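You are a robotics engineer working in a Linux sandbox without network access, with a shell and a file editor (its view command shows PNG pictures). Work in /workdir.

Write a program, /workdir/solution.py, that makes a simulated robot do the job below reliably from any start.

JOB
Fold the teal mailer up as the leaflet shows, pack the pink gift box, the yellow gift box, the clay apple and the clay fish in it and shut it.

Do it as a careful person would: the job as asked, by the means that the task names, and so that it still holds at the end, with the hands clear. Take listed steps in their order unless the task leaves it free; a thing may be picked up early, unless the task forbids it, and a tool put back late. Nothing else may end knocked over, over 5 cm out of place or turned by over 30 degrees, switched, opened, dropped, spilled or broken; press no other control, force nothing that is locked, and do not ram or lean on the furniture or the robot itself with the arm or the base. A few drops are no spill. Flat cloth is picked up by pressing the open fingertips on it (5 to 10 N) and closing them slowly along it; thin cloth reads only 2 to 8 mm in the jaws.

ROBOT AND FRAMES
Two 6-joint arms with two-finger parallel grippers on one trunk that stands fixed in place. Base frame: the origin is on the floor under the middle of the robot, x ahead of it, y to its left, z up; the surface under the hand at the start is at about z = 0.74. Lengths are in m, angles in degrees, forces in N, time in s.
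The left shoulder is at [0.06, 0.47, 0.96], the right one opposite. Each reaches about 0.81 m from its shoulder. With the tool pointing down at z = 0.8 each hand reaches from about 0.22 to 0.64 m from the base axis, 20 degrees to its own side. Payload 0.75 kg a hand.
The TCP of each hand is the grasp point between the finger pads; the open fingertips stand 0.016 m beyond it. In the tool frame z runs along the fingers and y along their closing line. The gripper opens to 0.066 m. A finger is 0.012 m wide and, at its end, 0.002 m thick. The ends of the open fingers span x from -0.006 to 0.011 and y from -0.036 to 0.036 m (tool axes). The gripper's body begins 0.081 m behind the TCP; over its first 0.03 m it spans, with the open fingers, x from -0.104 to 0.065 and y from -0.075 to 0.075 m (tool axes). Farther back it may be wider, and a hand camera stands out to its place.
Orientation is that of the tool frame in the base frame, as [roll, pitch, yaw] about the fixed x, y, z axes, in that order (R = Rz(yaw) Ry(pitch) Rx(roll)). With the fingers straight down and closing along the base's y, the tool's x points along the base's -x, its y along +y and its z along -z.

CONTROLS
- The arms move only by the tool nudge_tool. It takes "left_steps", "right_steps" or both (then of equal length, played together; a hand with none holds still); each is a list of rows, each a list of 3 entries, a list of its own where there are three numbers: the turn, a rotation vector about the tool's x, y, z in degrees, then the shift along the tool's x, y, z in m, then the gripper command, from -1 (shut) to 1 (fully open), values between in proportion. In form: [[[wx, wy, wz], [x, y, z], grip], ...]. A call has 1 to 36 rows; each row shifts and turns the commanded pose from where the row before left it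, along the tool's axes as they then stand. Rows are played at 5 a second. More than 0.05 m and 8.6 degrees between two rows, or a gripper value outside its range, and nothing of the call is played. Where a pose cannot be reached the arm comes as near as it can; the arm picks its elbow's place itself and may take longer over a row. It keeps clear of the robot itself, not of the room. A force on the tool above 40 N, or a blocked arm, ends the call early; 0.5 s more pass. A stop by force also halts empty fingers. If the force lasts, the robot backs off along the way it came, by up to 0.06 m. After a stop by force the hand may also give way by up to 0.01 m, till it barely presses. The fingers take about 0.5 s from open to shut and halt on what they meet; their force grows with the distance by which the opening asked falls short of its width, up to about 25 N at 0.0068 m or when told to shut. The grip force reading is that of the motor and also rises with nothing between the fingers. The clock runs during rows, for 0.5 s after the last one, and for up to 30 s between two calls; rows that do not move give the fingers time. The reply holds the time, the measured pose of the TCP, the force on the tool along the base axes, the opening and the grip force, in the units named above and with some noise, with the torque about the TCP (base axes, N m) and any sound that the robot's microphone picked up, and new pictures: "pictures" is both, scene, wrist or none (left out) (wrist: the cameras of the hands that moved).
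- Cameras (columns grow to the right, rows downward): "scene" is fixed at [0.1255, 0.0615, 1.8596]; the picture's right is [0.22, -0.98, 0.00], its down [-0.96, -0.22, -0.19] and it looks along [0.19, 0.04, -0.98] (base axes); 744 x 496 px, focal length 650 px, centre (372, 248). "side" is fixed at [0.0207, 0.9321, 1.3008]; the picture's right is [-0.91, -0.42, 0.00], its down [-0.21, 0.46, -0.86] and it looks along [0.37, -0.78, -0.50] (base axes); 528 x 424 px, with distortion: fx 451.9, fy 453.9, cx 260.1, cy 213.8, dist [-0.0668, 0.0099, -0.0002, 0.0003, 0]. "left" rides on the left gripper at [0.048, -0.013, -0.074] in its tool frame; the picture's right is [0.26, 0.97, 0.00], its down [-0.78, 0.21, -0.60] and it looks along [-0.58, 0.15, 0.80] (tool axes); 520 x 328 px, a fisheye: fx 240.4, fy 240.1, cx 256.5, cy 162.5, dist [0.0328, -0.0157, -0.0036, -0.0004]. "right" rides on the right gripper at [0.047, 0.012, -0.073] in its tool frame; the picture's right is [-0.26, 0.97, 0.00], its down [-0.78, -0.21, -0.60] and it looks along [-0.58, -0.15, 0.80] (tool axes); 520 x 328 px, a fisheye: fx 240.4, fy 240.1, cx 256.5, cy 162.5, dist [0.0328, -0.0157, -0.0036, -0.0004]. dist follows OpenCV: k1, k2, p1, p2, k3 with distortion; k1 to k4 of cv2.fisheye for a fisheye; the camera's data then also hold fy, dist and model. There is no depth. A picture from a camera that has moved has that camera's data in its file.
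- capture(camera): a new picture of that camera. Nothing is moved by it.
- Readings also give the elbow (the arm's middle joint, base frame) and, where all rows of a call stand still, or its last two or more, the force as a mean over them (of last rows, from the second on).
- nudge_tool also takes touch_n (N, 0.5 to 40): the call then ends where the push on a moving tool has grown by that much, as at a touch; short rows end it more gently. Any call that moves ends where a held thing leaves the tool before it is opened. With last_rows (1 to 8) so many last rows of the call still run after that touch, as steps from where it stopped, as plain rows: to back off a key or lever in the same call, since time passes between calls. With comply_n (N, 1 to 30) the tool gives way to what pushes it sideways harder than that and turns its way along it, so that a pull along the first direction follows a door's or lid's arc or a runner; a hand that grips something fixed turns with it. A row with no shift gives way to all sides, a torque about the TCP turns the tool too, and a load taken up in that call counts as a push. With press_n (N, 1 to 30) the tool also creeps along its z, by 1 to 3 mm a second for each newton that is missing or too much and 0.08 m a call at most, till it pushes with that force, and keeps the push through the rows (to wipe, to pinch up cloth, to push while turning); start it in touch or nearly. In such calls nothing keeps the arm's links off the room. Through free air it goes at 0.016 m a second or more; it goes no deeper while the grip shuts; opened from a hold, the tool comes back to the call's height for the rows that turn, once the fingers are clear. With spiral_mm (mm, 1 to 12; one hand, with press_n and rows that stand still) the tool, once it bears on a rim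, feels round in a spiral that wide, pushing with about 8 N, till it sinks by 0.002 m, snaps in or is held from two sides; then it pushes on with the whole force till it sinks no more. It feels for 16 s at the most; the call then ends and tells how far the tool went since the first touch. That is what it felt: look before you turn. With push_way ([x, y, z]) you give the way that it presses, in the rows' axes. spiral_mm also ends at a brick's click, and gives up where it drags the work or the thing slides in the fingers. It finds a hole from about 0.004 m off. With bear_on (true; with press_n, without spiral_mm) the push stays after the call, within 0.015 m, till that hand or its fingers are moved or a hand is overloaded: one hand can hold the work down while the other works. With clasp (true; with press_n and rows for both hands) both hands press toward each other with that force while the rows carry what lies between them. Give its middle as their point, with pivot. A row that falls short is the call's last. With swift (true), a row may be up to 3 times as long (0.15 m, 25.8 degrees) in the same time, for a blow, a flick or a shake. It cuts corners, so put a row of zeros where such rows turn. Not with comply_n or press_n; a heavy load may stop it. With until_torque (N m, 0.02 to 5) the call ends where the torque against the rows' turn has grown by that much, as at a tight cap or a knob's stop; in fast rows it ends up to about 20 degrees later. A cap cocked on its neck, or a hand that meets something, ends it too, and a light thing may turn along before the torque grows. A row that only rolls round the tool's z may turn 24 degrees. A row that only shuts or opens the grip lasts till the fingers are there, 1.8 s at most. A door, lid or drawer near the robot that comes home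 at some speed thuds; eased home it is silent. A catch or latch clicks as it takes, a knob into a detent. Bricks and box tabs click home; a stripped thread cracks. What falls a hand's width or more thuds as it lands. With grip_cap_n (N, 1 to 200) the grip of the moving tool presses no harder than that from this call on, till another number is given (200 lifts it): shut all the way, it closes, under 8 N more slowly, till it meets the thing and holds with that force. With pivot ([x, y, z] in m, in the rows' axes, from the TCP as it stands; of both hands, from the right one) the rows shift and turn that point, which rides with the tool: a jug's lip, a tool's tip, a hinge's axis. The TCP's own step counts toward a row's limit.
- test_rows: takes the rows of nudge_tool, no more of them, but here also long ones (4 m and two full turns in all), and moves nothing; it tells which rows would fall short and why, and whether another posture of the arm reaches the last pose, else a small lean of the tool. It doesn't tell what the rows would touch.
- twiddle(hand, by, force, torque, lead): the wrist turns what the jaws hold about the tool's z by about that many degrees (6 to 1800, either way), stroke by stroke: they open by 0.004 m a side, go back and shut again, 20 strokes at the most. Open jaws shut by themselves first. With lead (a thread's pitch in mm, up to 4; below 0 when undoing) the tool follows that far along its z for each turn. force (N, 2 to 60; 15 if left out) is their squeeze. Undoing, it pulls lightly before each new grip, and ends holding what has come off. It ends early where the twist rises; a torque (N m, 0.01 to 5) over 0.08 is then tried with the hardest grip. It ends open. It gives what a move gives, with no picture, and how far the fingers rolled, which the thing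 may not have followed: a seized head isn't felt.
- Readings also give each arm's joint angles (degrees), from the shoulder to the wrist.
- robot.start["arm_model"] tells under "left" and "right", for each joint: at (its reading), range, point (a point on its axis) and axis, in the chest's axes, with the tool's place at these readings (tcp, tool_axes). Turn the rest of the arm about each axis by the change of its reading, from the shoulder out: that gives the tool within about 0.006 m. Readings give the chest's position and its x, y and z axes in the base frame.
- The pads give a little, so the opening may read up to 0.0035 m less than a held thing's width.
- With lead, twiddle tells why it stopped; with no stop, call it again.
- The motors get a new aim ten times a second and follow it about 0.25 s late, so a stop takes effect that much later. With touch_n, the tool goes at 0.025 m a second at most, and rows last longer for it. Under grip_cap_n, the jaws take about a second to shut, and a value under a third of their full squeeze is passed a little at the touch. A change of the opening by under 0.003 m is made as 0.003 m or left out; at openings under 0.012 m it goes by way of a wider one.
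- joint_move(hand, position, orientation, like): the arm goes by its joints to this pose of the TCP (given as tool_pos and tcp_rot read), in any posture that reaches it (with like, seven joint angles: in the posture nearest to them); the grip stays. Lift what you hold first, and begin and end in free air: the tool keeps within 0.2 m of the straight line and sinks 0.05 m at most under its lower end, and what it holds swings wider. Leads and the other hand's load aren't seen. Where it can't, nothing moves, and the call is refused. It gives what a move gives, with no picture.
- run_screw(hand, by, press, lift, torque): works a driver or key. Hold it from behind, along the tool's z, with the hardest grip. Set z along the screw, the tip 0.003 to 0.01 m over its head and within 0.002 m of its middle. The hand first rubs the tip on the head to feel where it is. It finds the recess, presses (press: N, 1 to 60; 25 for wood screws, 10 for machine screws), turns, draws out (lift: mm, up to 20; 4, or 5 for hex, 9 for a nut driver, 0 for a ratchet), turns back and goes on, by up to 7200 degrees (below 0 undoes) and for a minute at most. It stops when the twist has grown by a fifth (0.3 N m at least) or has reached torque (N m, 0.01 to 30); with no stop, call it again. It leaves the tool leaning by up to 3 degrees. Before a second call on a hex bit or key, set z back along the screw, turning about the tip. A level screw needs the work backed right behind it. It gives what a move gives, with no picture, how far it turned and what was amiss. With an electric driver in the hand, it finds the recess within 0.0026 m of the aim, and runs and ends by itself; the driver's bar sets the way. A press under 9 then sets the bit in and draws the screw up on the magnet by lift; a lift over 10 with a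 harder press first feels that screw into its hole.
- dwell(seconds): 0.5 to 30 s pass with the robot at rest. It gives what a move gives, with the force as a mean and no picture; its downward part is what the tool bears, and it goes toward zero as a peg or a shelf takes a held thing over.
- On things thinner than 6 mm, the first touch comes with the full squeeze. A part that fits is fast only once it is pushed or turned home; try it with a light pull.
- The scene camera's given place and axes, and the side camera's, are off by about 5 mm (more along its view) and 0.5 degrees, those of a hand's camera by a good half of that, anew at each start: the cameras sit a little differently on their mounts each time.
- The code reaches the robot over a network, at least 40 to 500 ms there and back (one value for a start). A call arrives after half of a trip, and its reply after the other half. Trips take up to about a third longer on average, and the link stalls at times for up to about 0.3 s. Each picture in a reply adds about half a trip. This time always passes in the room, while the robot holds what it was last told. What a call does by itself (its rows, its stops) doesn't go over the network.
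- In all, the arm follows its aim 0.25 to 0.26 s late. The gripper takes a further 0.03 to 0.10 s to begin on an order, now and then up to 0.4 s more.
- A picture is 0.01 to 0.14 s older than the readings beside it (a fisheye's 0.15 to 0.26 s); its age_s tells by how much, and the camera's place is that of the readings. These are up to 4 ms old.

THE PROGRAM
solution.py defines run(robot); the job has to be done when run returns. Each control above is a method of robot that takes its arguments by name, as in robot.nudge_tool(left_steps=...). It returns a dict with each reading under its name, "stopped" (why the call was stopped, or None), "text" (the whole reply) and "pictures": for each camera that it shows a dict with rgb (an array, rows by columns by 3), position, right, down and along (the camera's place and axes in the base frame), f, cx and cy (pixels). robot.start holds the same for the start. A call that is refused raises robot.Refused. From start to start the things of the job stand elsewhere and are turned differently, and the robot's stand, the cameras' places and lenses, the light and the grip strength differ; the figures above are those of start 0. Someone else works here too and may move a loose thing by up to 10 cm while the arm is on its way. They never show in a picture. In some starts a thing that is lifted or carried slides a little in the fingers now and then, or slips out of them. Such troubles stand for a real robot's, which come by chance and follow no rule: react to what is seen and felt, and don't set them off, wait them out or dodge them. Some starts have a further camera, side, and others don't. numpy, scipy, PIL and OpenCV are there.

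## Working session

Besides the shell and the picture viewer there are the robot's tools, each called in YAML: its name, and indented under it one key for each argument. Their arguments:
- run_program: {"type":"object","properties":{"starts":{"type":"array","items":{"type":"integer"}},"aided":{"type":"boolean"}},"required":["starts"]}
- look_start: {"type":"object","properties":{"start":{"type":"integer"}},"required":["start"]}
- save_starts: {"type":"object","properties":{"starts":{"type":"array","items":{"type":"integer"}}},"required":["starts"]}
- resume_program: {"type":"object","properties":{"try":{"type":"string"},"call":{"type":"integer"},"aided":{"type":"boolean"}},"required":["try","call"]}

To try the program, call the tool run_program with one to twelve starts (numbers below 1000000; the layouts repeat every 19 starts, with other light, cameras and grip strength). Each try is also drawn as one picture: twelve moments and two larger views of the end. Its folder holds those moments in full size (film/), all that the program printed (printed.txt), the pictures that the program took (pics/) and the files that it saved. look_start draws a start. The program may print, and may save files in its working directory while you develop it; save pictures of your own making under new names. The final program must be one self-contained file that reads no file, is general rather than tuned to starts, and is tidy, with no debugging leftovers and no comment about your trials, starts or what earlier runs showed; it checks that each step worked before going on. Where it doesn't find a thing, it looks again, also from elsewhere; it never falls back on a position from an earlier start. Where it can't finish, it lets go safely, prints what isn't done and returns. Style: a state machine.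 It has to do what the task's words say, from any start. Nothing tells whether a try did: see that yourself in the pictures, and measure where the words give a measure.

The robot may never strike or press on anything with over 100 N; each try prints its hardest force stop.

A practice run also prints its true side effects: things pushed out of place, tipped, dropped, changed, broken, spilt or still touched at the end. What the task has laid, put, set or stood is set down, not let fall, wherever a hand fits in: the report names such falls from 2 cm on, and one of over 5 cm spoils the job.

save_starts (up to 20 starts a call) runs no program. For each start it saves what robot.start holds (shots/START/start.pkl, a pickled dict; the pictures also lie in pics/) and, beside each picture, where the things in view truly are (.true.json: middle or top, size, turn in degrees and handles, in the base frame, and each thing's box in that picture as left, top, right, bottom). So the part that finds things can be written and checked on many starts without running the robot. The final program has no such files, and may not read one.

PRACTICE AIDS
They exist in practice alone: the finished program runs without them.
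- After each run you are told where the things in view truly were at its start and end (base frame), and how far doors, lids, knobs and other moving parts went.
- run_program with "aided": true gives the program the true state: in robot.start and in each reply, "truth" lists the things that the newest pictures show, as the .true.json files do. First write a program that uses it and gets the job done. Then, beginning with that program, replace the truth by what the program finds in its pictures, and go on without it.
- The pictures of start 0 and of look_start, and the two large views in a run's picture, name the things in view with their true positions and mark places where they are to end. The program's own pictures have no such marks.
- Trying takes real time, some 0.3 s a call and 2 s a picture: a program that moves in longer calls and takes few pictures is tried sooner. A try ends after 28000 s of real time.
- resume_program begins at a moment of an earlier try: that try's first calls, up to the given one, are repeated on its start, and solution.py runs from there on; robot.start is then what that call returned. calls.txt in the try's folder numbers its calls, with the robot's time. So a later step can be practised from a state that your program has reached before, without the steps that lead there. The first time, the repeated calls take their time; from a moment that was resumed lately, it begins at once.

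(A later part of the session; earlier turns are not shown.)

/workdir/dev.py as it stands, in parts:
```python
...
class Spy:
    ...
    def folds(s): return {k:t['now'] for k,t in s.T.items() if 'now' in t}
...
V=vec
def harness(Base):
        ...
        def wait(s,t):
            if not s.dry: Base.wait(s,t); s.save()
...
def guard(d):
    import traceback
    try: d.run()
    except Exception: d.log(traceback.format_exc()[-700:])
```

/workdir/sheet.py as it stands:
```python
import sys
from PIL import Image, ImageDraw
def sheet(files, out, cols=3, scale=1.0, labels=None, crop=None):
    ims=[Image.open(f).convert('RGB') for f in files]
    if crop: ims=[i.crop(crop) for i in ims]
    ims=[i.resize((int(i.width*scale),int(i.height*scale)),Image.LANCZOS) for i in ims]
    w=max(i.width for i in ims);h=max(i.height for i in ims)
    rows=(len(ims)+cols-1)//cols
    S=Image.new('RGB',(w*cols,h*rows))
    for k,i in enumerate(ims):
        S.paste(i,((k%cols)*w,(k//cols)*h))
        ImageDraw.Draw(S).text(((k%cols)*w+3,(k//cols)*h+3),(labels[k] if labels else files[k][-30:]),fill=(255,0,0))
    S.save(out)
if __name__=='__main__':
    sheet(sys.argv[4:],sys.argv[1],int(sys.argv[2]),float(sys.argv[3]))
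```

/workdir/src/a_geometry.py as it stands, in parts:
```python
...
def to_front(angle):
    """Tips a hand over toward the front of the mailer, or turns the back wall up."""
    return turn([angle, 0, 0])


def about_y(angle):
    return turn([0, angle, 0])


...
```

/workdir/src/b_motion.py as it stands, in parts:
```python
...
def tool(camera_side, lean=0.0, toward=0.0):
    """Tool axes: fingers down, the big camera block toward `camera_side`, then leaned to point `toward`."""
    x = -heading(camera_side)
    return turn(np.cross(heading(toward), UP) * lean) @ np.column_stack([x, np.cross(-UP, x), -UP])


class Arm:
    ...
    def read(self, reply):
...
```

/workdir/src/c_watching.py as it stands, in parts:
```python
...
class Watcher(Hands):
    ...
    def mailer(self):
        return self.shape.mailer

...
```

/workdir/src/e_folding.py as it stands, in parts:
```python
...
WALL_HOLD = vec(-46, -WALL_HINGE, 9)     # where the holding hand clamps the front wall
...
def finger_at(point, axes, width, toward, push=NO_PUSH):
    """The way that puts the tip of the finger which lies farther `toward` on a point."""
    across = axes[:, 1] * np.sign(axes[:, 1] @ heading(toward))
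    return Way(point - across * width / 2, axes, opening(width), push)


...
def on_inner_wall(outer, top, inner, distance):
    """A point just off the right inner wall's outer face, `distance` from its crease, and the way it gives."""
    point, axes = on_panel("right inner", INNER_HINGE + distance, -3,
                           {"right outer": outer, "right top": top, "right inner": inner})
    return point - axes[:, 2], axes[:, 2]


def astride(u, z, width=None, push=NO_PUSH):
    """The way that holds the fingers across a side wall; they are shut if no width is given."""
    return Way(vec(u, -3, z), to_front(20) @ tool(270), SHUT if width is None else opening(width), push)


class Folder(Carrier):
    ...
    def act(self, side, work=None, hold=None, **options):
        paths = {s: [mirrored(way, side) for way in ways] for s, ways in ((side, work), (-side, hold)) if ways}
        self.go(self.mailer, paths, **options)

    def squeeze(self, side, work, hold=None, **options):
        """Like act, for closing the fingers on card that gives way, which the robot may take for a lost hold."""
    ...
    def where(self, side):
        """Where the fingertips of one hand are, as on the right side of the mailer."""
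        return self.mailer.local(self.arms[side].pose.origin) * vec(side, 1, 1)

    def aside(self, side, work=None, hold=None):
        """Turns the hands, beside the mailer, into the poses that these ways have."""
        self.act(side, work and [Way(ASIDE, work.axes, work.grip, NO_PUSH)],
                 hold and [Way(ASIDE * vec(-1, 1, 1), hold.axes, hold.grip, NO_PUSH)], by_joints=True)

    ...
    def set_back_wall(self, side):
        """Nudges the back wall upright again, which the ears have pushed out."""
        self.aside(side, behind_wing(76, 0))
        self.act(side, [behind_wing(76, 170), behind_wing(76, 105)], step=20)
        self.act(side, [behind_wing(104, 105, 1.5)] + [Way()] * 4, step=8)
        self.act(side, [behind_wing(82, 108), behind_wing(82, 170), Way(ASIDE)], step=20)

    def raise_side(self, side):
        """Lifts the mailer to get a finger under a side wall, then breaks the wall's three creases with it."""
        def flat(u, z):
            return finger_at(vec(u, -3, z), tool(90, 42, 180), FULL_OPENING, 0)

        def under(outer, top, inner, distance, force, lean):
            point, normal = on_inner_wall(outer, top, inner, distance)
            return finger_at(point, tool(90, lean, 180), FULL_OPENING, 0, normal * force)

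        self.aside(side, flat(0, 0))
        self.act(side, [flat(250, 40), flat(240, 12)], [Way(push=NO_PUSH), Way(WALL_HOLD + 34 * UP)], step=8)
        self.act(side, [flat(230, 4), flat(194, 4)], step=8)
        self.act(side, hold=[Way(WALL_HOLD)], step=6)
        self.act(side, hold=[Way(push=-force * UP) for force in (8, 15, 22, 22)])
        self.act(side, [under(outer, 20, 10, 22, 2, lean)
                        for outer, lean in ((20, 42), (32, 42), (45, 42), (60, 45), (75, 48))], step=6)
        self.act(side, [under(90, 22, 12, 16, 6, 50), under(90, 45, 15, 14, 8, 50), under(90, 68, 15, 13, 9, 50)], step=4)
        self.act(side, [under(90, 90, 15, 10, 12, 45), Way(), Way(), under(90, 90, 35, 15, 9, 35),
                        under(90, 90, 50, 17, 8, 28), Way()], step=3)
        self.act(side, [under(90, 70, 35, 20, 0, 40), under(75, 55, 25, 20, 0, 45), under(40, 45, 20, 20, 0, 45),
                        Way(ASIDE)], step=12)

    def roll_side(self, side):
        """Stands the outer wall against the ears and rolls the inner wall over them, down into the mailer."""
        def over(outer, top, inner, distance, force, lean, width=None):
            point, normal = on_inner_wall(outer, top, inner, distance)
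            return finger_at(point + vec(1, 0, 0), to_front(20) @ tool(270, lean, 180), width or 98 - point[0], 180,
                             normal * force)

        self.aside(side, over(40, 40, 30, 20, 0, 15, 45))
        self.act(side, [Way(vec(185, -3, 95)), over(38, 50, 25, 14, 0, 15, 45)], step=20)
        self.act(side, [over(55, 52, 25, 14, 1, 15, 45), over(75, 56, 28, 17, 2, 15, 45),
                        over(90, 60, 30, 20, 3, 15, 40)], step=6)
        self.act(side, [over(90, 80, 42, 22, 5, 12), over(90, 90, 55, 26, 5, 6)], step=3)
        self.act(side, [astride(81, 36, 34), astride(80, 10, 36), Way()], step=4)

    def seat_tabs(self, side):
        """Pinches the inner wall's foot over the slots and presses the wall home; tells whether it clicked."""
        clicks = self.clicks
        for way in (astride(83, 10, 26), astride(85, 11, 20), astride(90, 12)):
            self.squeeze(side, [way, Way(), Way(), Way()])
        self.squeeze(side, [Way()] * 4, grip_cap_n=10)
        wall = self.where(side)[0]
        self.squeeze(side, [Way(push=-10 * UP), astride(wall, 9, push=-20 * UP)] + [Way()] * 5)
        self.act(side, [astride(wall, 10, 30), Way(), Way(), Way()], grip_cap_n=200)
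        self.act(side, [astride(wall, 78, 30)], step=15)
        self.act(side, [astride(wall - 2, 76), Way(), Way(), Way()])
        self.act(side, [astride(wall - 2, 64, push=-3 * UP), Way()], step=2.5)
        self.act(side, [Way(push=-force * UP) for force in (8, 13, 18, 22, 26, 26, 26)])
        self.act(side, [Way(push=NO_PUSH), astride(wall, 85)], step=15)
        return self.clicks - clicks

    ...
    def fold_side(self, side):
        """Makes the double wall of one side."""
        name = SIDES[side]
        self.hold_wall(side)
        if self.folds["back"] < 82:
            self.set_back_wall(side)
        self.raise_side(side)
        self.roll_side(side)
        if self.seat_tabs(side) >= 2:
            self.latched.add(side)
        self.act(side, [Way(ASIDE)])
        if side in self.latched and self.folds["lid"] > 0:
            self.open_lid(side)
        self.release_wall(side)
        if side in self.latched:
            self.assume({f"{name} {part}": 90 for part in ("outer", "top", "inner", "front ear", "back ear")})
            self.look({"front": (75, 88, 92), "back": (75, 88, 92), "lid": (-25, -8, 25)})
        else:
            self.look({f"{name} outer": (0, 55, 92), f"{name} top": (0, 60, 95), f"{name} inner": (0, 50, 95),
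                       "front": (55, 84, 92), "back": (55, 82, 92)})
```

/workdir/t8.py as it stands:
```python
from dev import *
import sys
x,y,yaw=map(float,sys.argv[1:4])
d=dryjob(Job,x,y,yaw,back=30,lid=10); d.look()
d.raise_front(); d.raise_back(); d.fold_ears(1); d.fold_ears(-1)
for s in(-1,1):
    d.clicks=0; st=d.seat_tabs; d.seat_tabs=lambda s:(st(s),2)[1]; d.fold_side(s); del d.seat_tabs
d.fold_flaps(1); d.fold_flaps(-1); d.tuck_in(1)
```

```bash
cd /workdir && ./sv 075 40
```

```text
290 run:9 L[-239,-17,133] e[1,3,3] F[-2,0,-2] w45 | M[402,-2] y-87 K=83 F=89 lfe=86 li=5 lt=59 rbe=89 rfe=85 ro=1  
293 run:10 L[-164,2,51] e[0,3,1] F[-1,-2,-2] w45 | M[402,-2] y-87 F=89 lbe=84 lfe=86 li=5 lo=47 lt=59 rbe=89 rfe=85 ro=1  
296 run:11 L[-143,2,63] e[0,3,1] F[-1,1,-1] w45 | M[402,-2] y-87 F=89 lbe=84 lfe=87 li=5 lo=55 lt=60 rbe=89 rfe=85 ro=1  
299 run:11 L[-118,1,67] e[-1,2,-1] F[-3,-1,-1] w45 | M[402,-2] y-87 F=89 lfe=88 li=5 lo=73 lt=69 rbe=89 rfe=85 ro=1  
302 run:11 L[-96,2,63] e[-3,3,-1] F[-1,0,0] w41 | M[402,-2] y-87 F=89 lfe=89 li=5 lo=88 lt=76 rbe=89 rfe=85 ro=1  
305 run:12 L[-85,2,59] e[-2,4,0] F[4,2,3] w29 | M[402,-2] y-87 K=84 F=89 lfe=90 li=11 lo=90 lt=86 rbe=89 rfe=85 ro=1  
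308 run:12 L[-88,3,47] e[-5,5,-1] F[1,0,4] w33 | M[402,-2] y-87 K=86 F=89 lfe=89 li=34 lo=88 lt=96 rbe=89 rfe=85 ro=1  
311 run:12 L[-89,3,39] e[-4,6,0] F[3,1,2] w30 | M[402,-2] y-87 K=86 F=89 lfe=89 li=54 lo=89 lt=98 rbe=89 rfe=85 ro=1  
314 run:13 L[-80,1,39] e[1,4,3] F[2,1,1] w34 | M[402,-2] y-87 K=86 F=89 lfe=89 li=40 lo=88 lt=96 rbe=89 rfe=85 ro=1  
317 run:14 L[-78,1,13] e[2,4,3] F[-1,0,0] w34 | M[402,-2] y-87 K=86 F=89 lfe=90 li=56 lo=89 lt=98 rbe=89 rfe=85 ro=1  
320 seat_tabs:252 L[-81,3,13] e[2,6,3] F[4,3,-2] w26 | M[403,-3] y-87 K=86 F=89 lfe=90 li=64 lo=89 lt=97 rbe=89 rfe=85  
323 seat_tabs:252 L[-84,2,13] e[0,0,0] F[-2,-1,1] w20 | M[403,-3] y-87 K=83 F=89 lfe=90 li=91 lo=89 lt=78 rbe=89 rfe=85 ['stopped in row 6 (left hand): the held thing left the tool] STO
326 seat_tabs:252 R[47,-54,9] e[1,5,0] F[-6,6,17] w2 | M[403,-3] y-87 K=83 F=89 lfe=90 li=91 lo=89 lt=78 rbe=89 rfe=85  
329 seat_tabs:252 L[-84,-2,11] e[1,1,0] F[-2,1,0] w20 | M[403,-3] y-87 K=83 F=89 lfe=90 li=90 lo=89 lt=79 rbe=89 rfe=85  
332 seat_tabs:252 L[-88,-2,12] e[2,1,0] F[2,2,0] w8 | M[402,-4] y-87 K=83 F=89 lfe=90 li=110 lo=90 lt=70 rbe=89 rfe=85  
335 seat_tabs:253 L[-88,-3,12] e[2,0,0] F[2,1,1] w8 | M[402,-3] y-87 K=83 F=89 lfe=90 li=110 lo=90 lt=70 rbe=89 rfe=85  
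338 seat_tabs:255 L[-88,-3,11] e[0,0,2] F[-5,-3,18] w8 | M[402,-3] y-87 K=83 F=89 lfe=90 li=102 lo=90 lt=78 rbe=89 rfe=85  
341 seat_tabs:256 L[-89,-3,8] e[-1,0,-2] F[3,2,-2] w30 | M[402,-3] y-87 K=84 F=89 lfe=90 li=100 lo=90 lt=79 rbe=89 rfe=85  
344 seat_tabs:257 L[-87,-3,78] e[1,0,0] F[4,2,-2] w30 | M[402,-3] y-87 F=89 lfe=90 li=100 lo=90 lt=79 L=10 rbe=89 rfe=85  
347 seat_tabs:258 L[-86,-3,76] e[0,0,0] F[-1,0,-2] w0 | M[402,-3] y-87 F=89 lfe=90 li=100 lo=90 lt=79 L=10 rbe=89 rfe=85  
350 seat_tabs:259 L[-87,-3,65] e[-1,0,1] F[0,0,2] w0 | M[402,-4] y-87 F=89 lfe=90 li=99 lo=90 lt=81 L=10 rbe=89 rfe=85 [click, click'] 
353 seat_tabs:260 L[-87,-3,63] e[-1,0,-1] F[4,3,20] w0 | M[402,-4] y-87 F=89 lfe=90 li=90 lo=90 lt=89 L=10 rbe=89 rfe=85  
356 seat_tabs:261 L[-87,-3,87] e[1,0,2] F[2,1,0] w0 | M[402,-4] y-87 F=89 lfe=90 li=90 lo=90 lt=90 L=10 rbe=89 rfe=85  
clicks 2
```

```bash
cd /workdir
python3 - <<'EOF'
import re
p='src/e_folding.py'; s=open(p).read()
a=s.index('    def raise_side'); b=s.index('    def seat_tabs')
s=s[:a]+'''    def raise_side(self, side):
        """Lifts the mailer to get a finger under a side wall, then bends the wall's two outer creases with it."""
        def flat(u, z):
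            return finger_at(vec(u, -3, z), tool(90, 42, 180), FULL_OPENING, 0)

        def under(outer, top, distance, force, lean, along=0):
            point, normal = on_inner_wall(outer, top, 12, distance)
            return finger_at(point, tool(90, lean, 180), FULL_OPENING, 0, normal * force + about_y(90) @ normal * along)

        self.aside(side, flat(0, 0))
        self.act(side, [flat(250, 40), flat(240, 12)], [Way(push=NO_PUSH), Way(WALL_HOLD + 34 * UP)], step=8)
        self.act(side, [flat(230, 4), flat(194, 4)], step=8)
        self.act(side, hold=[Way(WALL_HOLD)], step=6)
        self.act(side, hold=[Way(push=-force * UP) for force in (8, 15, 22, 22)])
        self.act(side, [under(outer, 20, 22, 2, lean)
                        for outer, lean in ((20, 42), (32, 42), (45, 42), (60, 45), (75, 48))], step=6)
        self.act(side, [under(90, 22, 16, 6, 50), under(90, 47, 14, 8, 50), under(90, 70, 13, 9, 50)], step=4)
        self.act(side, [under(84, 74, 13, 8, 48, 2), under(76, 84, 13, 8, 45, 2), under(68, 94, 13, 8, 42, 2),
                        under(58, 104, 13, 8, 40, 1), under(48, 114, 13, 8, 38)], step=3)
        self.wait(3)
        self.act(side, [under(48, 87, 13, 0, 40), under(45, 57, 13, 0, 42), Way(vec(150, -3, 110)), Way(ASIDE)], step=10)

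    def roll_side(self, side):
        """Stands the outer wall against the ears and rolls the inner wall over them, down into the mailer."""
        def over(outer, top, inner, distance, force, lean, width=None):
            point, normal = on_inner_wall(outer, top, inner, distance)
            return finger_at(point + vec(1, 0, 0), to_front(20) @ tool(270, lean, 180), width or 98 - point[0], 180,
                             normal * force)

        start = over(36, 58, 5, 12, 0, 15, 45)
        self.aside(side, start)
        self.act(side, [Way(vec(185, -3, 95)), start], step=20)
        self.act(side, [over(55, 60, 5, 12, 1, 15, 45), over(75, 63, 6, 13, 2, 15, 45), over(90, 68, 8, 15, 3, 15, 40)],
                 step=6)
        self.act(side, [over(90, 82, 14, 18, 5, 14), over(90, 90, 30, 22, 6, 11), over(90, 90, 55, 26, 5, 6)], step=3)
        self.act(side, [astride(81, 36, 34), astride(80, 10, 36), Way()], step=4)

'''+s[b:]
s=s.replace('''        self.squeeze(side, [Way()] * 4, grip_cap_n=10)
        wall = self.where(side)[0]
        self.squeeze(side, [Way(push=-10 * UP), astride(wall, 9, push=-20 * UP)] + [Way()] * 5)''','''        self.squeeze(side, [Way()] * 4, grip_cap_n=8)
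        wall = self.where(side)[0]
        self.squeeze(side, [Way(push=-10 * UP), astride(wall, 8, push=-22 * UP)] + [Way()] * 5)''')
s=s.replace('''        if self.folds["back"] < 82:
            self.set_back_wall(side)
        self.raise_side(side)
''','''        if self.folds[f"{name} outer"] < 25:
            self.raise_side(side)
        if not self.latched:
            self.set_back_wall(side)
''')
open(p,'w').write(s)
EOF
python3 - <<'EOF'
import sys; sys.path.insert(0,'/workdir')
from dev import *
p,n=on_inner_wall(70,90,12,13); print(n, np.cross(n,V(0,-1,0)), about_y(90)@n)
EOF
cat > solution.py <<'EOF'
import sys; sys.path.insert(0,'/workdir')
from dev import *
def run(robot):
    d=harness(Job)(robot,('071_start13',213))
    d.until=lambda st: d.tries[st]>0 and st[0]=='fold_side'
    guard(d)
EOF
./bk; timeout 900 python3 t8.py 400 0 -90 2>&1 | grep -E "raise_side|roll_side|seat_tabs|rror|Trouble" | cut -c1-200 | head -30
```

```text
[-0.1391731   0.         -0.99026807] [-0.99026807  0.          0.1391731 ] [-0.99026807  0.          0.1391731 ]
next run 76
raise_side:221 R.fin-1/F:-10@0 [4] [15, 12, 123, 58, 50, -26]
raise_side:222 R.fin-1/F:-10@0 [15] [18, 30, 119, 72, 42, -42] [53, 36, 89, 10, 45, 137]
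raise_side:223  [8] [25, 33, 115, 75, 39, -39]
raise_side:224 R.fin-1/F:-10@6 [7] [53, 40, 90, 11, 41, 136]
raise_side:225 R.fin-1/F:-10@2 [5] [53, 40, 90, 11, 41, 136]
raise_side:226 R.fin-1/F:-10@0 [25] [34, 27, 106, 71, 41, -21]
raise_side:228 R.fin-1/F:-10@0 [12] [37, 32, 103, 78, 39, -25]
raise_side:229 R.fin-1/F:-10@0 [17] [36, 30, 103, 57, 36, -8]
raise_side:232 R.fin-1/F:-10@0 [21] [15, 12, 123, 58, 50, -26]
roll_side:242 R.fin-1/F:-10@0 [19] [35, 2, 128, 3, 25, -150]
roll_side:243 R.fin-1/F:-10@0 [8] [43, 23, 117, -8, 16, -132]
roll_side:244 R.fin-1/F:-10@0 [16] [50, 27, 104, -12, 25, -122]
roll_side:246 R.fin-1/F:-10@0 [13] [54, 34, 96, -22, 35, -110]
roll_side:247 R.fin-1/F:-10@0 R.fish/hand:3@9 CMD.fish/hand:3@9 [11] [56, 41, 90, -26, 41, -105]
seat_tabs:253 R.fin-1/F:-10@0 R.fish/hand:3@0 CMD.fish/hand:3@0 [5] [56, 40, 91, -26, 40, -105]
seat_tabs:253 R.fin-1/F:-10@0 R.fish/hand:6@0 CMD.fish/hand:6@0 [5] [56, 40, 91, -26, 40, -105]
seat_tabs:253 R.fin-1/F:-10@0 L.fin+1/lfe:-2@4 L.fin-1/lfe:-2@1 [5] [56, 39, 92, -26, 40, -105]
seat_tabs:254 R.fin-1/F:-10@0 L.fin+1/lfe:-2@4 L.fin-1/lfe:-1@0 [5] [56, 39, 92, -26, 40, -105]
seat_tabs:256 R.fin-1/F:-10@0 L.fin+1/lfe:-2@7 L.fin-1/lfe:-1@0 [8] [56, 40, 92, -26, 39, -105]
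seat_tabs:257 R.fin-1/F:-10@0 L.fin+1/lfe:-2@0 L.fin-1/lfe:-1@0 [5] [56, 40, 92, -26, 39, -105]
seat_tabs:258 R.fin-1/F:-10@0 [6] [56, 32, 91, -22, 48, -111]
seat_tabs:259 R.fin-1/F:-10@0 [5] [56, 32, 91, -22, 48, -110]
seat_tabs:260 R.fin-1/F:-10@0 [7] [56, 34, 91, -23, 46, -110]
seat_tabs:261 R.fin-1/F:-10@0 [8] [56, 34, 91, -23, 46, -110]
seat_tabs:262 R.fin-1/F:-10@0 [4] [56, 31, 91, -22, 49, -111]
raise_side:221 L.fin+1/F:-4@0 L.fin-1/F:-1@0 [4] [15, 12, 123, 58, 50, -26]
raise_side:222 L.fin+1/F:-4@14 L.fin-1/F:-1@1 [15] [18, 30, 119, 72, 42, -42] [53, 36, 89, 10, 45, 137]
raise_side:223 L.fin+1/F:-4@0 L.fin-1/F:-0@0 [8] [25, 33, 115, 75, 39, -39]
raise_side:224 L.fin+1/F:-4@5 L.fin-1/F:-1@6 [7] [53, 40, 90, 11, 41, 136]
raise_side:225 L.fin+1/F:-4@4 L.fin-1/F:-1@0 [5] [53, 40, 90, 11, 41, 136]
```

resume_program:
  try: "071_start13"
  call: 213
  aided: true

```text
start 13: the program ran to its end; ended at 660 s after 34 calls; force stops 1, the hardest at 40 N; side effects: none; picture: runs/076_start13/film.png
truly, at the start (base frame, m): teal mailer middle [0.339, -0.133, 0.741], turned -66.0 degrees; pink gift box middle [0.314, -0.388, 0.749], turned 128.0 degrees; teal mailer inside top [0.343, -0.131, 0.743], turned -66.0 degrees; yellow gift box middle [0.644, -0.231, 0.749], turned -106.0 degrees; clay apple middle [0.549, 0.138, 0.749], turned 109.0 degrees; clay fish middle [0.344, 0.101, 0.75], turned 175.0 degrees; teal mailer left back ear middle [0.371, 0.009, 0.741], turned to 0.0 degrees (shut 90.0, open 0.0); teal mailer left wall top middle [0.276, 0.009, 0.741], turned to 0.0 degrees (shut 90.0, open 0.0); teal mailer left inner wall middle [0.262, 0.039, 0.741], turned to 0.0 degrees (shut 90.0, open 0.0); teal mailer left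 outer wall middle [0.289, -0.021, 0.741], turned to -0.0 degrees (shut 90.0, open 0.0); teal mailer left lid wing middle [0.458, 0.034, 0.741], turned to 0.0 degrees (shut 90.0, open 0.0); teal mailer back wall middle [0.42, -0.097, 0.741], turned to -0.0 degrees (shut 90.0, open 0.0); teal mailer right inner wall middle [0.416, -0.305, 0.741], turned to 0.0 degrees (shut 90.0, open 0.0); teal mailer left front ear middle [0.212, -0.063, 0.741], turned to -0.0 degrees (shut 90.0, open 0.0); teal mailer right wall top middle [0.403, -0.275, 0.741], turned to 0.0 degrees (shut 90.0, open 0.0); teal mailer right outer wall middle [0.389, -0.245, 0.741], turned to -0.0 degrees (shut 90.0, open 0.0)
truly, at the end (base frame, m): teal mailer middle [0.404, -0.054, 0.741], turned -79.0 degrees; pink gift box middle [0.314, -0.388, 0.749], turned 128.0 degrees; teal mailer inside top [0.408, -0.053, 0.743], turned -79.0 degrees; yellow gift box middle [0.383, -0.458, 0.749], turned 180.0 degrees; clay apple middle [0.321, 0.403, 0.749], turned -165.0 degrees; clay fish middle [0.455, 0.403, 0.75], turned -151.0 degrees; teal mailer right lid wing middle [0.487, -0.144, 0.858], turned to 6.9 degrees (shut 90.0, open 0.0); teal mailer right front ear middle [0.38, -0.152, 0.776], turned to 86.2 degrees (shut 90.0, open 0.0); teal mailer left inner wall middle [0.375, 0.098, 0.814], turned to 1.3 degrees (shut 90.0, open 0.0); teal mailer right inner wall middle [0.44, -0.239, 0.742], turned to -0.0 degrees (shut 90.0, open 0.0); teal mailer right wall top middle [0.433, -0.207, 0.742], turned to 0.1 degrees (shut 90.0, open 0.0); teal mailer right outer wall middle [0.427, -0.175, 0.742], turned to 0.3 degrees (shut 90.0, open 0.0); teal mailer right back ear middle [0.458,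 -0.136, 0.774], turned to 87.9 degrees (shut 90.0, open 0.0); teal mailer left wall top middle [0.379, 0.078, 0.789], turned to 1.4 degrees (shut 90.0, open 0.0); teal mailer left lid wing middle [0.45, 0.06, 0.858], turned to 1.5 degrees (shut 90.0, open 0.0); teal mailer tuck flap middle [0.469, -0.042, 0.94], turned to -0.0 degrees (shut 90.0, open 0.0)
truly, parts that move: teal mailer left back ear turns from 90 (shut) to 0 (open) degrees: 0 at the start, -7.4 to 147.1 on the way, 86.9 at the end; teal mailer left wall top turns from 90 (shut) to 0 (open) degrees: 0 at the start, -3.7 to 6 on the way, 1.4 at the end; teal mailer left inner wall turns from 90 (shut) to 0 (open) degrees: 0 at the start, -3.9 to 4.3 on the way, 1.3 at the end; teal mailer left outer wall turns from 90 (shut) to 0 (open) degrees: -0 at the start, -0 to 91.1 on the way, 48.7 at the end; teal mailer left lid wing turns from 90 (shut) to 0 (open) degrees: 0 at the start, 0 to 6.7 on the way, 1.5 at the end; teal mailer back wall turns from 90 (shut) to 0 (open) degrees: -0 at the start, -0.4 to 83.2 on the way, 80.8 at the end; teal mailer right inner wall turns from 90 (shut) to 0 (open) degrees: 0 at the start, 0 to 0 on the way, -0 at the end; teal mailer left front ear turns from 90 (shut) to 0 (open) degrees: -0 at the start, -0 to 145.4 on the way, 85.7 at the end
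interrupted: stopped in row 9 (left hand): the force on the tool passed its limit at 40 N (the readings are from after the stop); the commanded pose is now the measured one
```

```bash
cd /workdir && cut -c1-220 runs/076*/log.txt | tail -32; ls runs/076*/pics | tail -12
```

```text
214 hold_wall:94 R[241,-19,127] e[1,1,-3] F[1,-2,-3] w62  
215 hold_wall:95 R[46,-60,98] e[0,5,-2] F[0,1,-1] w62  
216 hold_wall:96 R[46,-57,31] e[0,2,-2] F[-3,2,-1] w62  
217 hold_wall:97 R[46,-56,9] e[0,3,0] F[2,-2,0] w12  
218 hold_wall:98 R[46,-55,9] e[0,4,0] F[1,-1,1] w2  
219 hold_wall:99 R[46,-55,9] e[0,4,0] F[-3,2,23] w2  
220 raise_side:221 L[-238,-18,130] e[2,2,0] F[2,3,-2] w64  
221 raise_side:222 L[-215,-3,34] e[1,0,0] F[0,-2,-2] w64 R[48,-57,38] e[2,2,-5] F[-2,3,-1] w2  
222 raise_side:223 L[-172,1,26] e[-3,4,0] F[-2,0,-3] w64  
223 raise_side:224 R[49,-56,9] e[3,3,0] F[3,-3,1] w2  
224 raise_side:225 R[49,-55,9] e[3,4,0] F[1,0,22] w2  
225 raise_side:226 L[-83,-5,111] e[-1,-2,-1] F[-3,-2,-2] w64  
226 raise_side:228 L[-64,6,86] e[-11,9,-7] F[-5,2,4] w66  
227 raise_side:229 L[-89,-9,64] e[-2,-6,-8] F[0,0,-2] w66  
229 raise_side:232 L[-239,-20,131] e[1,0,1] F[0,-1,0] w66  
230 set_back_w:207 L[-239,-20,130] e[1,0,0] F[1,1,-1] w66  
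231 set_back_w:208 L[-102,60,129] e[-2,-1,-2] F[-3,-4,-1] w66  
232 set_back_w:209 L[-107,0,125] e[2,3,3] F[1,2,-1] w66  
233 set_back_w:210 L[-239,-19,133] e[1,1,3] F[-1,0,0] w66  
234 roll_side:242 L[-238,-17,133] e[2,3,3] F[-1,-1,1] w44  
235 roll_side:243 L[-163,0,50] e[1,1,0] F[0,-1,-1] w44  
236 roll_side:244 L[-94,-1,61] e[-1,0,-3] F[0,1,0] w41  
237 roll_side:246 L[-92,2,44] e[-7,5,5] F[-11,-7,14] w28  
238 roll_side:247 L[-68,6,50] e[0,0,0] F[2,1,3] w34 ['stopped in row 9 (left hand): the force on the tool passed its limit at 40 N (the readings are from after the stop); the commanded pose is now the measured one'] STOP
RECOVER stopped in row 9 (left hand): the force on the tool passed its limit at 40 N (the readings are from after the stop); the commanded pose is now the measured one
239 recover:73 R[352,-53,8] e[0,0,0] F[-1,0,-2] w22 L[405,70,51] e[0,0,0] F[-3,4,-1] w54  
240 recover:78 R[353,-67,124] e[0,0,-1] F[0,-1,-2] w22  
241 recover:78 L[378,73,123] e[-1,1,-2] F[1,-1,-1] w54  
242 recover:79 R[240,-30,183] e[0,0,3] F[-1,0,0] w64 L[-238,-32,181] e[2,-2,1] F[1,6,-1] w64  
247 LOOK recover:79 409 -53 -79.0 K=81 F=76 lbe=92 lfe=89 L=11 rbe=93 rfe=85 rw=7 mis0.65 
      TRUE M[404, -54, 741] y-79 t0 li=1 lt=1 lw=2 rbe=88 rfe=86 rw=7 t=659
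247 ===== ('fold_side', -1) t=659
256_scene.json
256_scene.png
290_right.json
290_right.png
291_left.json
291_left.png
292_scene.json
292_scene.png
```

```bash
cd /workdir && grep -a "raise_side" runs/071_start13/log.txt | head -14 | cut -c1-150; ./sv 072 60 | head -42 | cut -c1-150; ./st 071_start13 180 | head -8; cat > solution.py <<'EOF'
import sys; sys.path.insert(0,'/workdir')
from dev import *
def run(robot):
    d=harness(Job)(robot,('076_start13',224))
    side=-1; d.snap='scene side'
    def under(outer, top, distance, force, lean, along=0):
        point, normal = on_inner_wall(outer, top, 12, distance)
        return finger_at(point, tool(90, lean, 180), FULL_OPENING, 0, normal * force + about_y(90) @ normal * along)
    for outer, lean in ((20, 42), (32, 42), (45, 42), (60, 45), (75, 48)): d.act(side, [under(outer, 20, 22, 2, lean)], step=6)
    for w in [under(90, 22, 16, 6, 50), under(90, 35, 15, 7, 50),under(90, 47, 14, 8, 50), under(90, 70, 13, 9, 50)]: d.act(side,[w], step=4); d.robot.capture(camera='left')
EOF
```

```text
224 raise_side:221 L[-240,-20,131] e[0,0,1] F[0,-2,-1] w64  
225 raise_side:222 L[-215,-4,34] e[0,-1,0] F[-1,-3,-1] w64 R[48,-57,41] e[2,2,-2] F[1,-1,-1] w2  
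226 raise_side:223 L[-173,0,25] e[-4,3,-1] F[-4,-3,-1] w64  
227 raise_side:224 R[47,-56,9] e[1,3,0] F[4,-2,1] w2  
228 raise_side:225 R[47,-55,9] e[1,4,0] F[1,0,23] w2  
229 raise_side:226 L[-83,-4,110] e[0,-1,-2] F[-2,-3,-1] w64  
230 raise_side:228 L[-55,-2,91] e[-2,1,-1] F[-4,-1,9] w65  
231 raise_side:229 L[-45,-1,79] e[-1,2,14] F[-10,-10,24] w66  
232 raise_side:231 L[-238,-18,132] e[2,2,2] F[0,2,0] w66  
265 raise_side:221 L[-239,-19,130] e[1,1,0] F[0,2,-1] w66  
266 raise_side:222 L[-214,-2,33] e[2,1,-1] F[-2,-1,-1] w66 R[49,-56,38] e[3,3,-5] F[-3,4,-3] w2  
267 raise_side:223 L[-168,-3,26] e[1,0,0] F[0,1,-2] w66  
268 raise_side:224 R[48,-56,7] e[2,3,-2] F[4,-4,1] w2  
269 raise_side:225 R[49,-56,7] e[3,3,-2] F[-2,2,22] w2  
220 hold_wall:94 R[239,-17,129] e[-1,3,-1] F[-1,1,-2] w61  
221 hold_wall:95 R[46,-63,100] e[0,2,0] F[4,-3,-1] w61  
222 hold_wall:96 R[45,-58,32] e[-1,1,-1] F[3,-4,-1] w61  
223 hold_wall:97 R[46,-57,10] e[0,2,1] F[3,-2,0] w12  
224 hold_wall:98 R[45,-56,10] e[-1,3,1] F[3,-3,1] w2  
225 hold_wall:99 R[45,-56,10] e[-1,3,1] F[-1,2,23] w2  
226 set_back_w:207 L[-239,-18,130] e[1,2,0] F[0,-1,-3] w66 | M[402,-1] y-87 K=76 F=89 lfe=84 rbe=89 rfe=85  
229 set_back_w:208 L[-99,63,131] e[1,2,0] F[0,2,-1] w66 | M[402,-1] y-87 K=76 F=89 lbe=91 L=10 rbe=89 rfe=85  
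232 set_back_w:209 L[-107,0,125] e[2,3,3] F[0,3,1] w66 | M[402,-1] y-87 t2 K=92 F=92 lbe=91 lfe=84 L=14 rbe=89 rfe=85  
235 set_back_w:210 L[-237,-18,133] e[3,2,3] F[0,0,0] w66 | M[402,-1] y-87 K=83 F=90 lfe=84 rbe=89 rfe=85  
238 raise_side:221 L[-239,-18,133] e[1,2,3] F[1,0,0] w66 | M[402,-1] y-87 K=83 F=90 lfe=84 rbe=89 rfe=85  
241 raise_side:222 L[-213,0,35] e[2,3,1] F[0,0,0] w66 R[46,-57,41] e[0,2,-2] F[-1,2,-2] w2 | M[399,-2,757] y-88 t15 K=78 F=75 lfe=84 rbe=89 rfe=85  
244 raise_side:223 L[-174,4,26] e[-5,7,0] F[-3,0,-1] w66 | M[402,-5,757] y-88 t15 F=75 lbe=91 lfe=84 lo=2 rbe=89 rfe=85  
247 raise_side:224 R[47,-54,10] e[1,5,1] F[-1,3,0] w2 | M[404,-3] y-88 F=90 lbe=91 lfe=84 li=3 lo=6 lt=3 rbe=89 rfe=85  
250 raise_side:225 R[47,-54,9] e[1,5,0] F[-2,2,20] w2 | M[404,-3] y-88 F=89 lbe=91 lfe=84 li=3 lo=7 lt=4 rbe=89 rfe=85  
253 raise_side:226 L[-80,-2,112] e[3,1,1] F[-1,0,-2] w66 | M[404,-3] y-88 F=89 lbe=91 lfe=89 li=4 lo=81 lt=5 rbe=89 rfe=85  
256 raise_side:228 L[-52,-1,91] e[1,2,-1] F[1,2,6] w65 | M[404,-3] y-88 F=89 lbe=99 lfe=90 li=16 lo=90 lt=70 L=10 rfe=85  
259 raise_side:229 L[-45,0,74] e[-1,3,9] F[-3,-6,16] w65 | M[404,-3] y-88 F=89 lbe=96 lfe=104 li=57 lo=91 lt=68 L=10 rfe=85  
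262 raise_side:231 L[-239,-18,133] e[1,2,3] F[1,0,-1] w66 | M[405,-4] y-89 K=79 F=89 lfe=86 li=28 lt=37 rbe=89 rfe=85  
265 roll_side:241 L[-239,-17,134] e[1,3,4] F[-1,0,-1] w45 | M[405,-4] y-89 K=79 F=89 lfe=86 li=28 lt=37 rbe=89 rfe=85  
268 roll_side:242 L[-159,2,54] e[0,3,1] F[-1,-2,-1] w45 | M[405,-4] y-89 F=89 lbe=91 lfe=86 li=28 lo=51 lt=37 rbe=89 rfe=85  
271 roll_side:243 L[-90,2,61] e[-3,3,-1] F[-5,-1,2] w39 | M[405,-4] y-89 F=89 lbe=94 lfe=90 li=37 lo=90 lt=59 rbe=89 rfe=85  
274 roll_side:245 L[-87,3,41] e[-2,6,2] F[4,0,4] w30 | M[405,-4] y-89 F=89 lbe=89 lfe=89 li=87 lo=88 lt=64 rbe=89 rfe=85  
277 roll_side:246 L[-76,1,13] e[4,4,3] F[1,0,-2] w37 | M[405,-4] y-88 K=81 F=89 lbe=89 lfe=89 li=90 lo=88 lt=62 rbe=89 rfe=85  
280 seat_tabs:252 L[-79,0,11] e[4,3,1] F[5,3,-2] w25 | M[405,-4] y-89 K=81 F=89 lbe=89 lfe=90 li=102 lo=89 lt=62 rbe=89 rfe=85  
283 seat_tabs:252 L[-83,0,11] e[2,3,0] F[1,1,-4] w18 | M[405,-4] y-88 K=82 F=89 lbe=89 lfe=90 li=108 lo=90 lt=62 rbe=89 rfe=85  
286 seat_tabs:252 L[-87,-1,11] e[3,2,-1] F[4,1,0] w8 | M[405,-4] y-88 K=82 F=90 lbe=90 lfe=90 li=117 lo=90 lt=63 rbe=89 rfe=85  
289 seat_tabs:253 L[-88,-2,11] e[2,1,-1] F[0,-1,0] w8 | M[404,-4] y-88 K=82 F=90 lbe=90 lfe=90 li=117 lo=90 lt=63 rbe=89 rfe=85  
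292 seat_tabs:255 L[-88,-3,4] e[0,0,-5] F[6,3,13] w9 | M[404,-4] y-88 K=82 F=90 lbe=90 lfe=90 li=116 lo=90 lt=64 rbe=89 rfe=85  
295 seat_tabs:256 L[-86,-2,9] e[2,1,-1] F[2,1,-3] w30 | M[404,-4] y-88 K=82 F=90 lbe=89 lfe=90 li=107 lo=89 lt=60 rbe=89 rfe=85  
298 seat_tabs:257 L[-86,0,78] e[1,3,0] F[4,3,0] w30 | M[404,-4] y-88 F=90 lbe=88 lfe=86 li=68 lo=52 lt=37 rbe=89 rfe=85  
301 seat_tabs:258 L[-85,0,77] e[1,3,1] F[3,0,-2] w0 | M[404,-4] y-88 F=90 lbe=88 lfe=85 li=68 lo=41 lt=37 rbe=89 rfe=85  
304 seat_tabs:259 L[-88,-1,61] e[-2,2,-3] F[-2,0,0] w0 | M[404,-4] y-88 F=90 lbe=88 lfe=84 li=76 lo=34 lt=38 rbe=89 rfe=85  
307 seat_tabs:260 L[-97,-2,46] e[-12,1,-18] F[1,3,6] w0 | M[404,-4] y-88 F=90 lbe=88 lfe=81 li=84 lo=18 lt=42 rbe=89 rfe=85  
310 seat_tabs:261 L[-88,1,85] e[0,4,0] F[1,1,-2] w0 | M[404,-4] y-88 F=89 lbe=88 lfe=82 li=68 lo=26 lt=37 rbe=89 rfe=85  
# 071_start13
190 SEE 399 2 -87.9 K=78 F=76 L=11 rbe=93 rfe=85 rw=7 mis0.00 
   T M[394 1] y-88 lbe=-1 rbe=88 rfe=86 rw=7 t=482
190 == fold_ears -1 t=482
213 SEE 403 1 -86.5 K=77 F=76 lbe=92 lfe=89 L=11 rbe=93 rfe=85 rw=7 mis0.00 
   T M[398 0] y-87 lbe=87 lfe=86 rbe=88 rfe=86 rw=7 t=562
213 == fold_side -1 t=562
258 SEE 408 -3 -86.9 K=82 F=76 lbe=92 lfe=89 li=33 lo=49 lt=74 L=11 rbe=93 rfe=85 rw=7 mis0.00 
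```

resume_program:
  try: "076_start13"
  call: 224
  aided: true

```text
start 13: the program ran to its end; ended at 609 s after 31 calls; force stops 0; side effects: mailer front is still touched; mailer left roll is still touched; mailer left inner is still touched; picture: runs/077_start13/film.png
truly, at the start (base frame, m): teal mailer middle [0.339, -0.133, 0.741], turned -66.0 degrees; pink gift box middle [0.314, -0.388, 0.749], turned 128.0 degrees; teal mailer inside top [0.343, -0.131, 0.743], turned -66.0 degrees; yellow gift box middle [0.644, -0.231, 0.749], turned -106.0 degrees; clay apple middle [0.549, 0.138, 0.749], turned 109.0 degrees; clay fish middle [0.344, 0.101, 0.75], turned 175.0 degrees; teal mailer left back ear middle [0.371, 0.009, 0.741], turned to 0.0 degrees (shut 90.0, open 0.0); teal mailer left wall top middle [0.276, 0.009, 0.741], turned to 0.0 degrees (shut 90.0, open 0.0); teal mailer left inner wall middle [0.262, 0.039, 0.741], turned to 0.0 degrees (shut 90.0, open 0.0); teal mailer left outer wall middle [0.289, -0.021, 0.741], turned to -0.0 degrees (shut 90.0, open 0.0); teal mailer left lid wing middle [0.458, 0.034, 0.741], turned to 0.0 degrees (shut 90.0, open 0.0); teal mailer back wall middle [0.42, -0.097, 0.741], turned to -0.0 degrees (shut 90.0, open 0.0); teal mailer right inner wall middle [0.416, -0.305, 0.741], turned to 0.0 degrees (shut 90.0, open 0.0); teal mailer left front ear middle [0.212, -0.063, 0.741], turned to -0.0 degrees (shut 90.0, open 0.0); teal mailer right wall top middle [0.403, -0.275, 0.741], turned to 0.0 degrees (shut 90.0, open 0.0); teal mailer right outer wall middle [0.389, -0.245, 0.741], turned to -0.0 degrees (shut 90.0, open 0.0)
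truly, at the end (base frame, m): teal mailer middle [0.402, -0.005, 0.741], turned -87.0 degrees; pink gift box middle [0.314, -0.388, 0.749], turned 128.0 degrees; teal mailer inside top [0.406, -0.005, 0.743], turned -87.0 degrees; yellow gift box middle [0.383, -0.458, 0.749], turned 180.0 degrees; clay apple middle [0.321, 0.403, 0.749], turned -165.0 degrees; teal mailer left inner wall middle [0.397, 0.076, 0.835], turned to 2.9 degrees (shut 90.0, open 0.0); teal mailer left wall top middle [0.396, 0.086, 0.804], turned to 13.2 degrees (shut 90.0, open 0.0); teal mailer right front ear middle [0.374, -0.099, 0.77], turned to 86.2 degrees (shut 90.0, open 0.0); teal mailer front wall middle [0.342, -0.009, 0.771], turned to 89.2 degrees (shut 90.0, open 0.0); teal mailer left lid wing middle [0.472, 0.103, 0.857], turned to 0.0 degrees (shut 90.0, open 0.0); teal mailer left outer wall middle [0.396, 0.087, 0.771], turned to 91.2 degrees (shut 90.0, open 0.0); teal mailer left back ear middle [0.437, 0.085, 0.775], turned to 93.8 degrees (shut 90.0, open 0.0); teal mailer left front ear middle [0.361, 0.072, 0.77], turned to 113.8 degrees (shut 90.0, open 0.0); teal mailer right outer wall middle [0.409, -0.128, 0.742], turned to 0.1 degrees (shut 90.0, open 0.0); teal mailer lid middle [0.479, -0.001, 0.856], turned to 10.0 degrees (shut 90.0, open 0.0); teal mailer right back ear middle [0.447, -0.093, 0.775], turned to 87.9 degrees (shut 90.0, open 0.0)
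truly, parts that move: teal mailer left back ear turns from 90 (shut) to 0 (open) degrees: 0 at the start, 0 to 93.8 on the way, 93.8 at the end; teal mailer left wall top turns from 90 (shut) to 0 (open) degrees: 0 at the start, 0 to 14.2 on the way, 13.2 at the end; teal mailer left inner wall turns from 90 (shut) to 0 (open) degrees: 0 at the start, 0 to 7.7 on the way, 2.9 at the end; teal mailer left outer wall turns from 90 (shut) to 0 (open) degrees: -0 at the start, -0 to 91.2 on the way, 91.2 at the end; teal mailer left lid wing turns from 90 (shut) to 0 (open) degrees: 0 at the start, 0 to 0 on the way, 0 at the end; teal mailer back wall turns from 90 (shut) to 0 (open) degrees: -0 at the start, -0 to 77.2 on the way, 76.2 at the end; teal mailer right inner wall turns from 90 (shut) to 0 (open) degrees: 0 at the start, 0 to 0 on the way, -0 at the end; teal mailer left front ear turns from 90 (shut) to 0 (open) degrees: -0 at the start, -0 to 113.8 on the way, 113.8 at the end
```

```bash
cd /workdir && ./sv 077 20; ls runs/077*/pics | tail -8; cd runs/077*/pics; python3 /workdir/sheet.py /workdir/view/a.png 2 1.3 $(ls *_left.png | tail -2) $(ls *_side.png | tail -1)  $(ls *_scene.png | tail -1)
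```

```text
225 run:9 L[-144,-1,65] e[1,2,1] F[0,3,-2] w64 | M[401,-5] y-86 F=90 lbe=87 lfe=86 li=8 lo=24 lt=9 rbe=88 rfe=86  
228 run:9 L[-135,-3,79] e[0,0,0] F[-4,-4,-2] w64 | M[401,-5] y-86 F=89 lbe=87 lfe=86 li=6 lo=35 lt=7 rbe=88 rfe=86  
231 run:9 L[-122,-3,92] e[-1,0,0] F[-3,-3,-2] w64 | M[401,-5] y-86 F=89 lbe=87 lfe=86 li=6 lo=47 lt=7 rbe=88 rfe=86  
234 run:9 L[-103,-3,104] e[-1,0,-1] F[-3,-3,-2] w64 | M[401,-5] y-86 F=89 lbe=87 lfe=87 li=4 lo=62 lt=5 rbe=88 rfe=86  
237 run:9 L[-81,-5,111] e[1,-2,0] F[-3,-3,0] w64 | M[401,-5] y-86 F=89 lbe=87 lfe=89 li=4 lo=79 lt=5 rbe=88 rfe=86  
240 run:10 L[-63,-5,102] e[-1,-2,-5] F[-4,1,0] w64 | M[401,-5] y-86 F=89 lbe=91 lfe=90 li=6 lo=90 lt=11 rbe=88 rfe=86  
244 run:10 L[-63,-3,97] e[-4,0,-7] F[-7,-2,0] w64 | M[401,-5] y-86 F=89 lbe=93 lfe=104 li=6 lo=91 lt=14 rbe=88 rfe=86  
248 run:10 L[-64,1,93] e[-8,4,-7] F[-9,-2,4] w64 | M[401,-5] y-86 F=89 lbe=93 lfe=110 li=3 lo=91 lt=12 rbe=88 rfe=86  
252 run:10 L[-64,12,94] e[-11,15,1] F[-8,0,12] w65 | M[402,-5] y-87 F=89 lbe=94 lfe=114 li=3 lo=91 lt=13 L=10 rfe=86  
297_left.json
297_left.png
299_scene.json
299_scene.png
300_side.json
300_side.png
301_left.json
301_left.png
```

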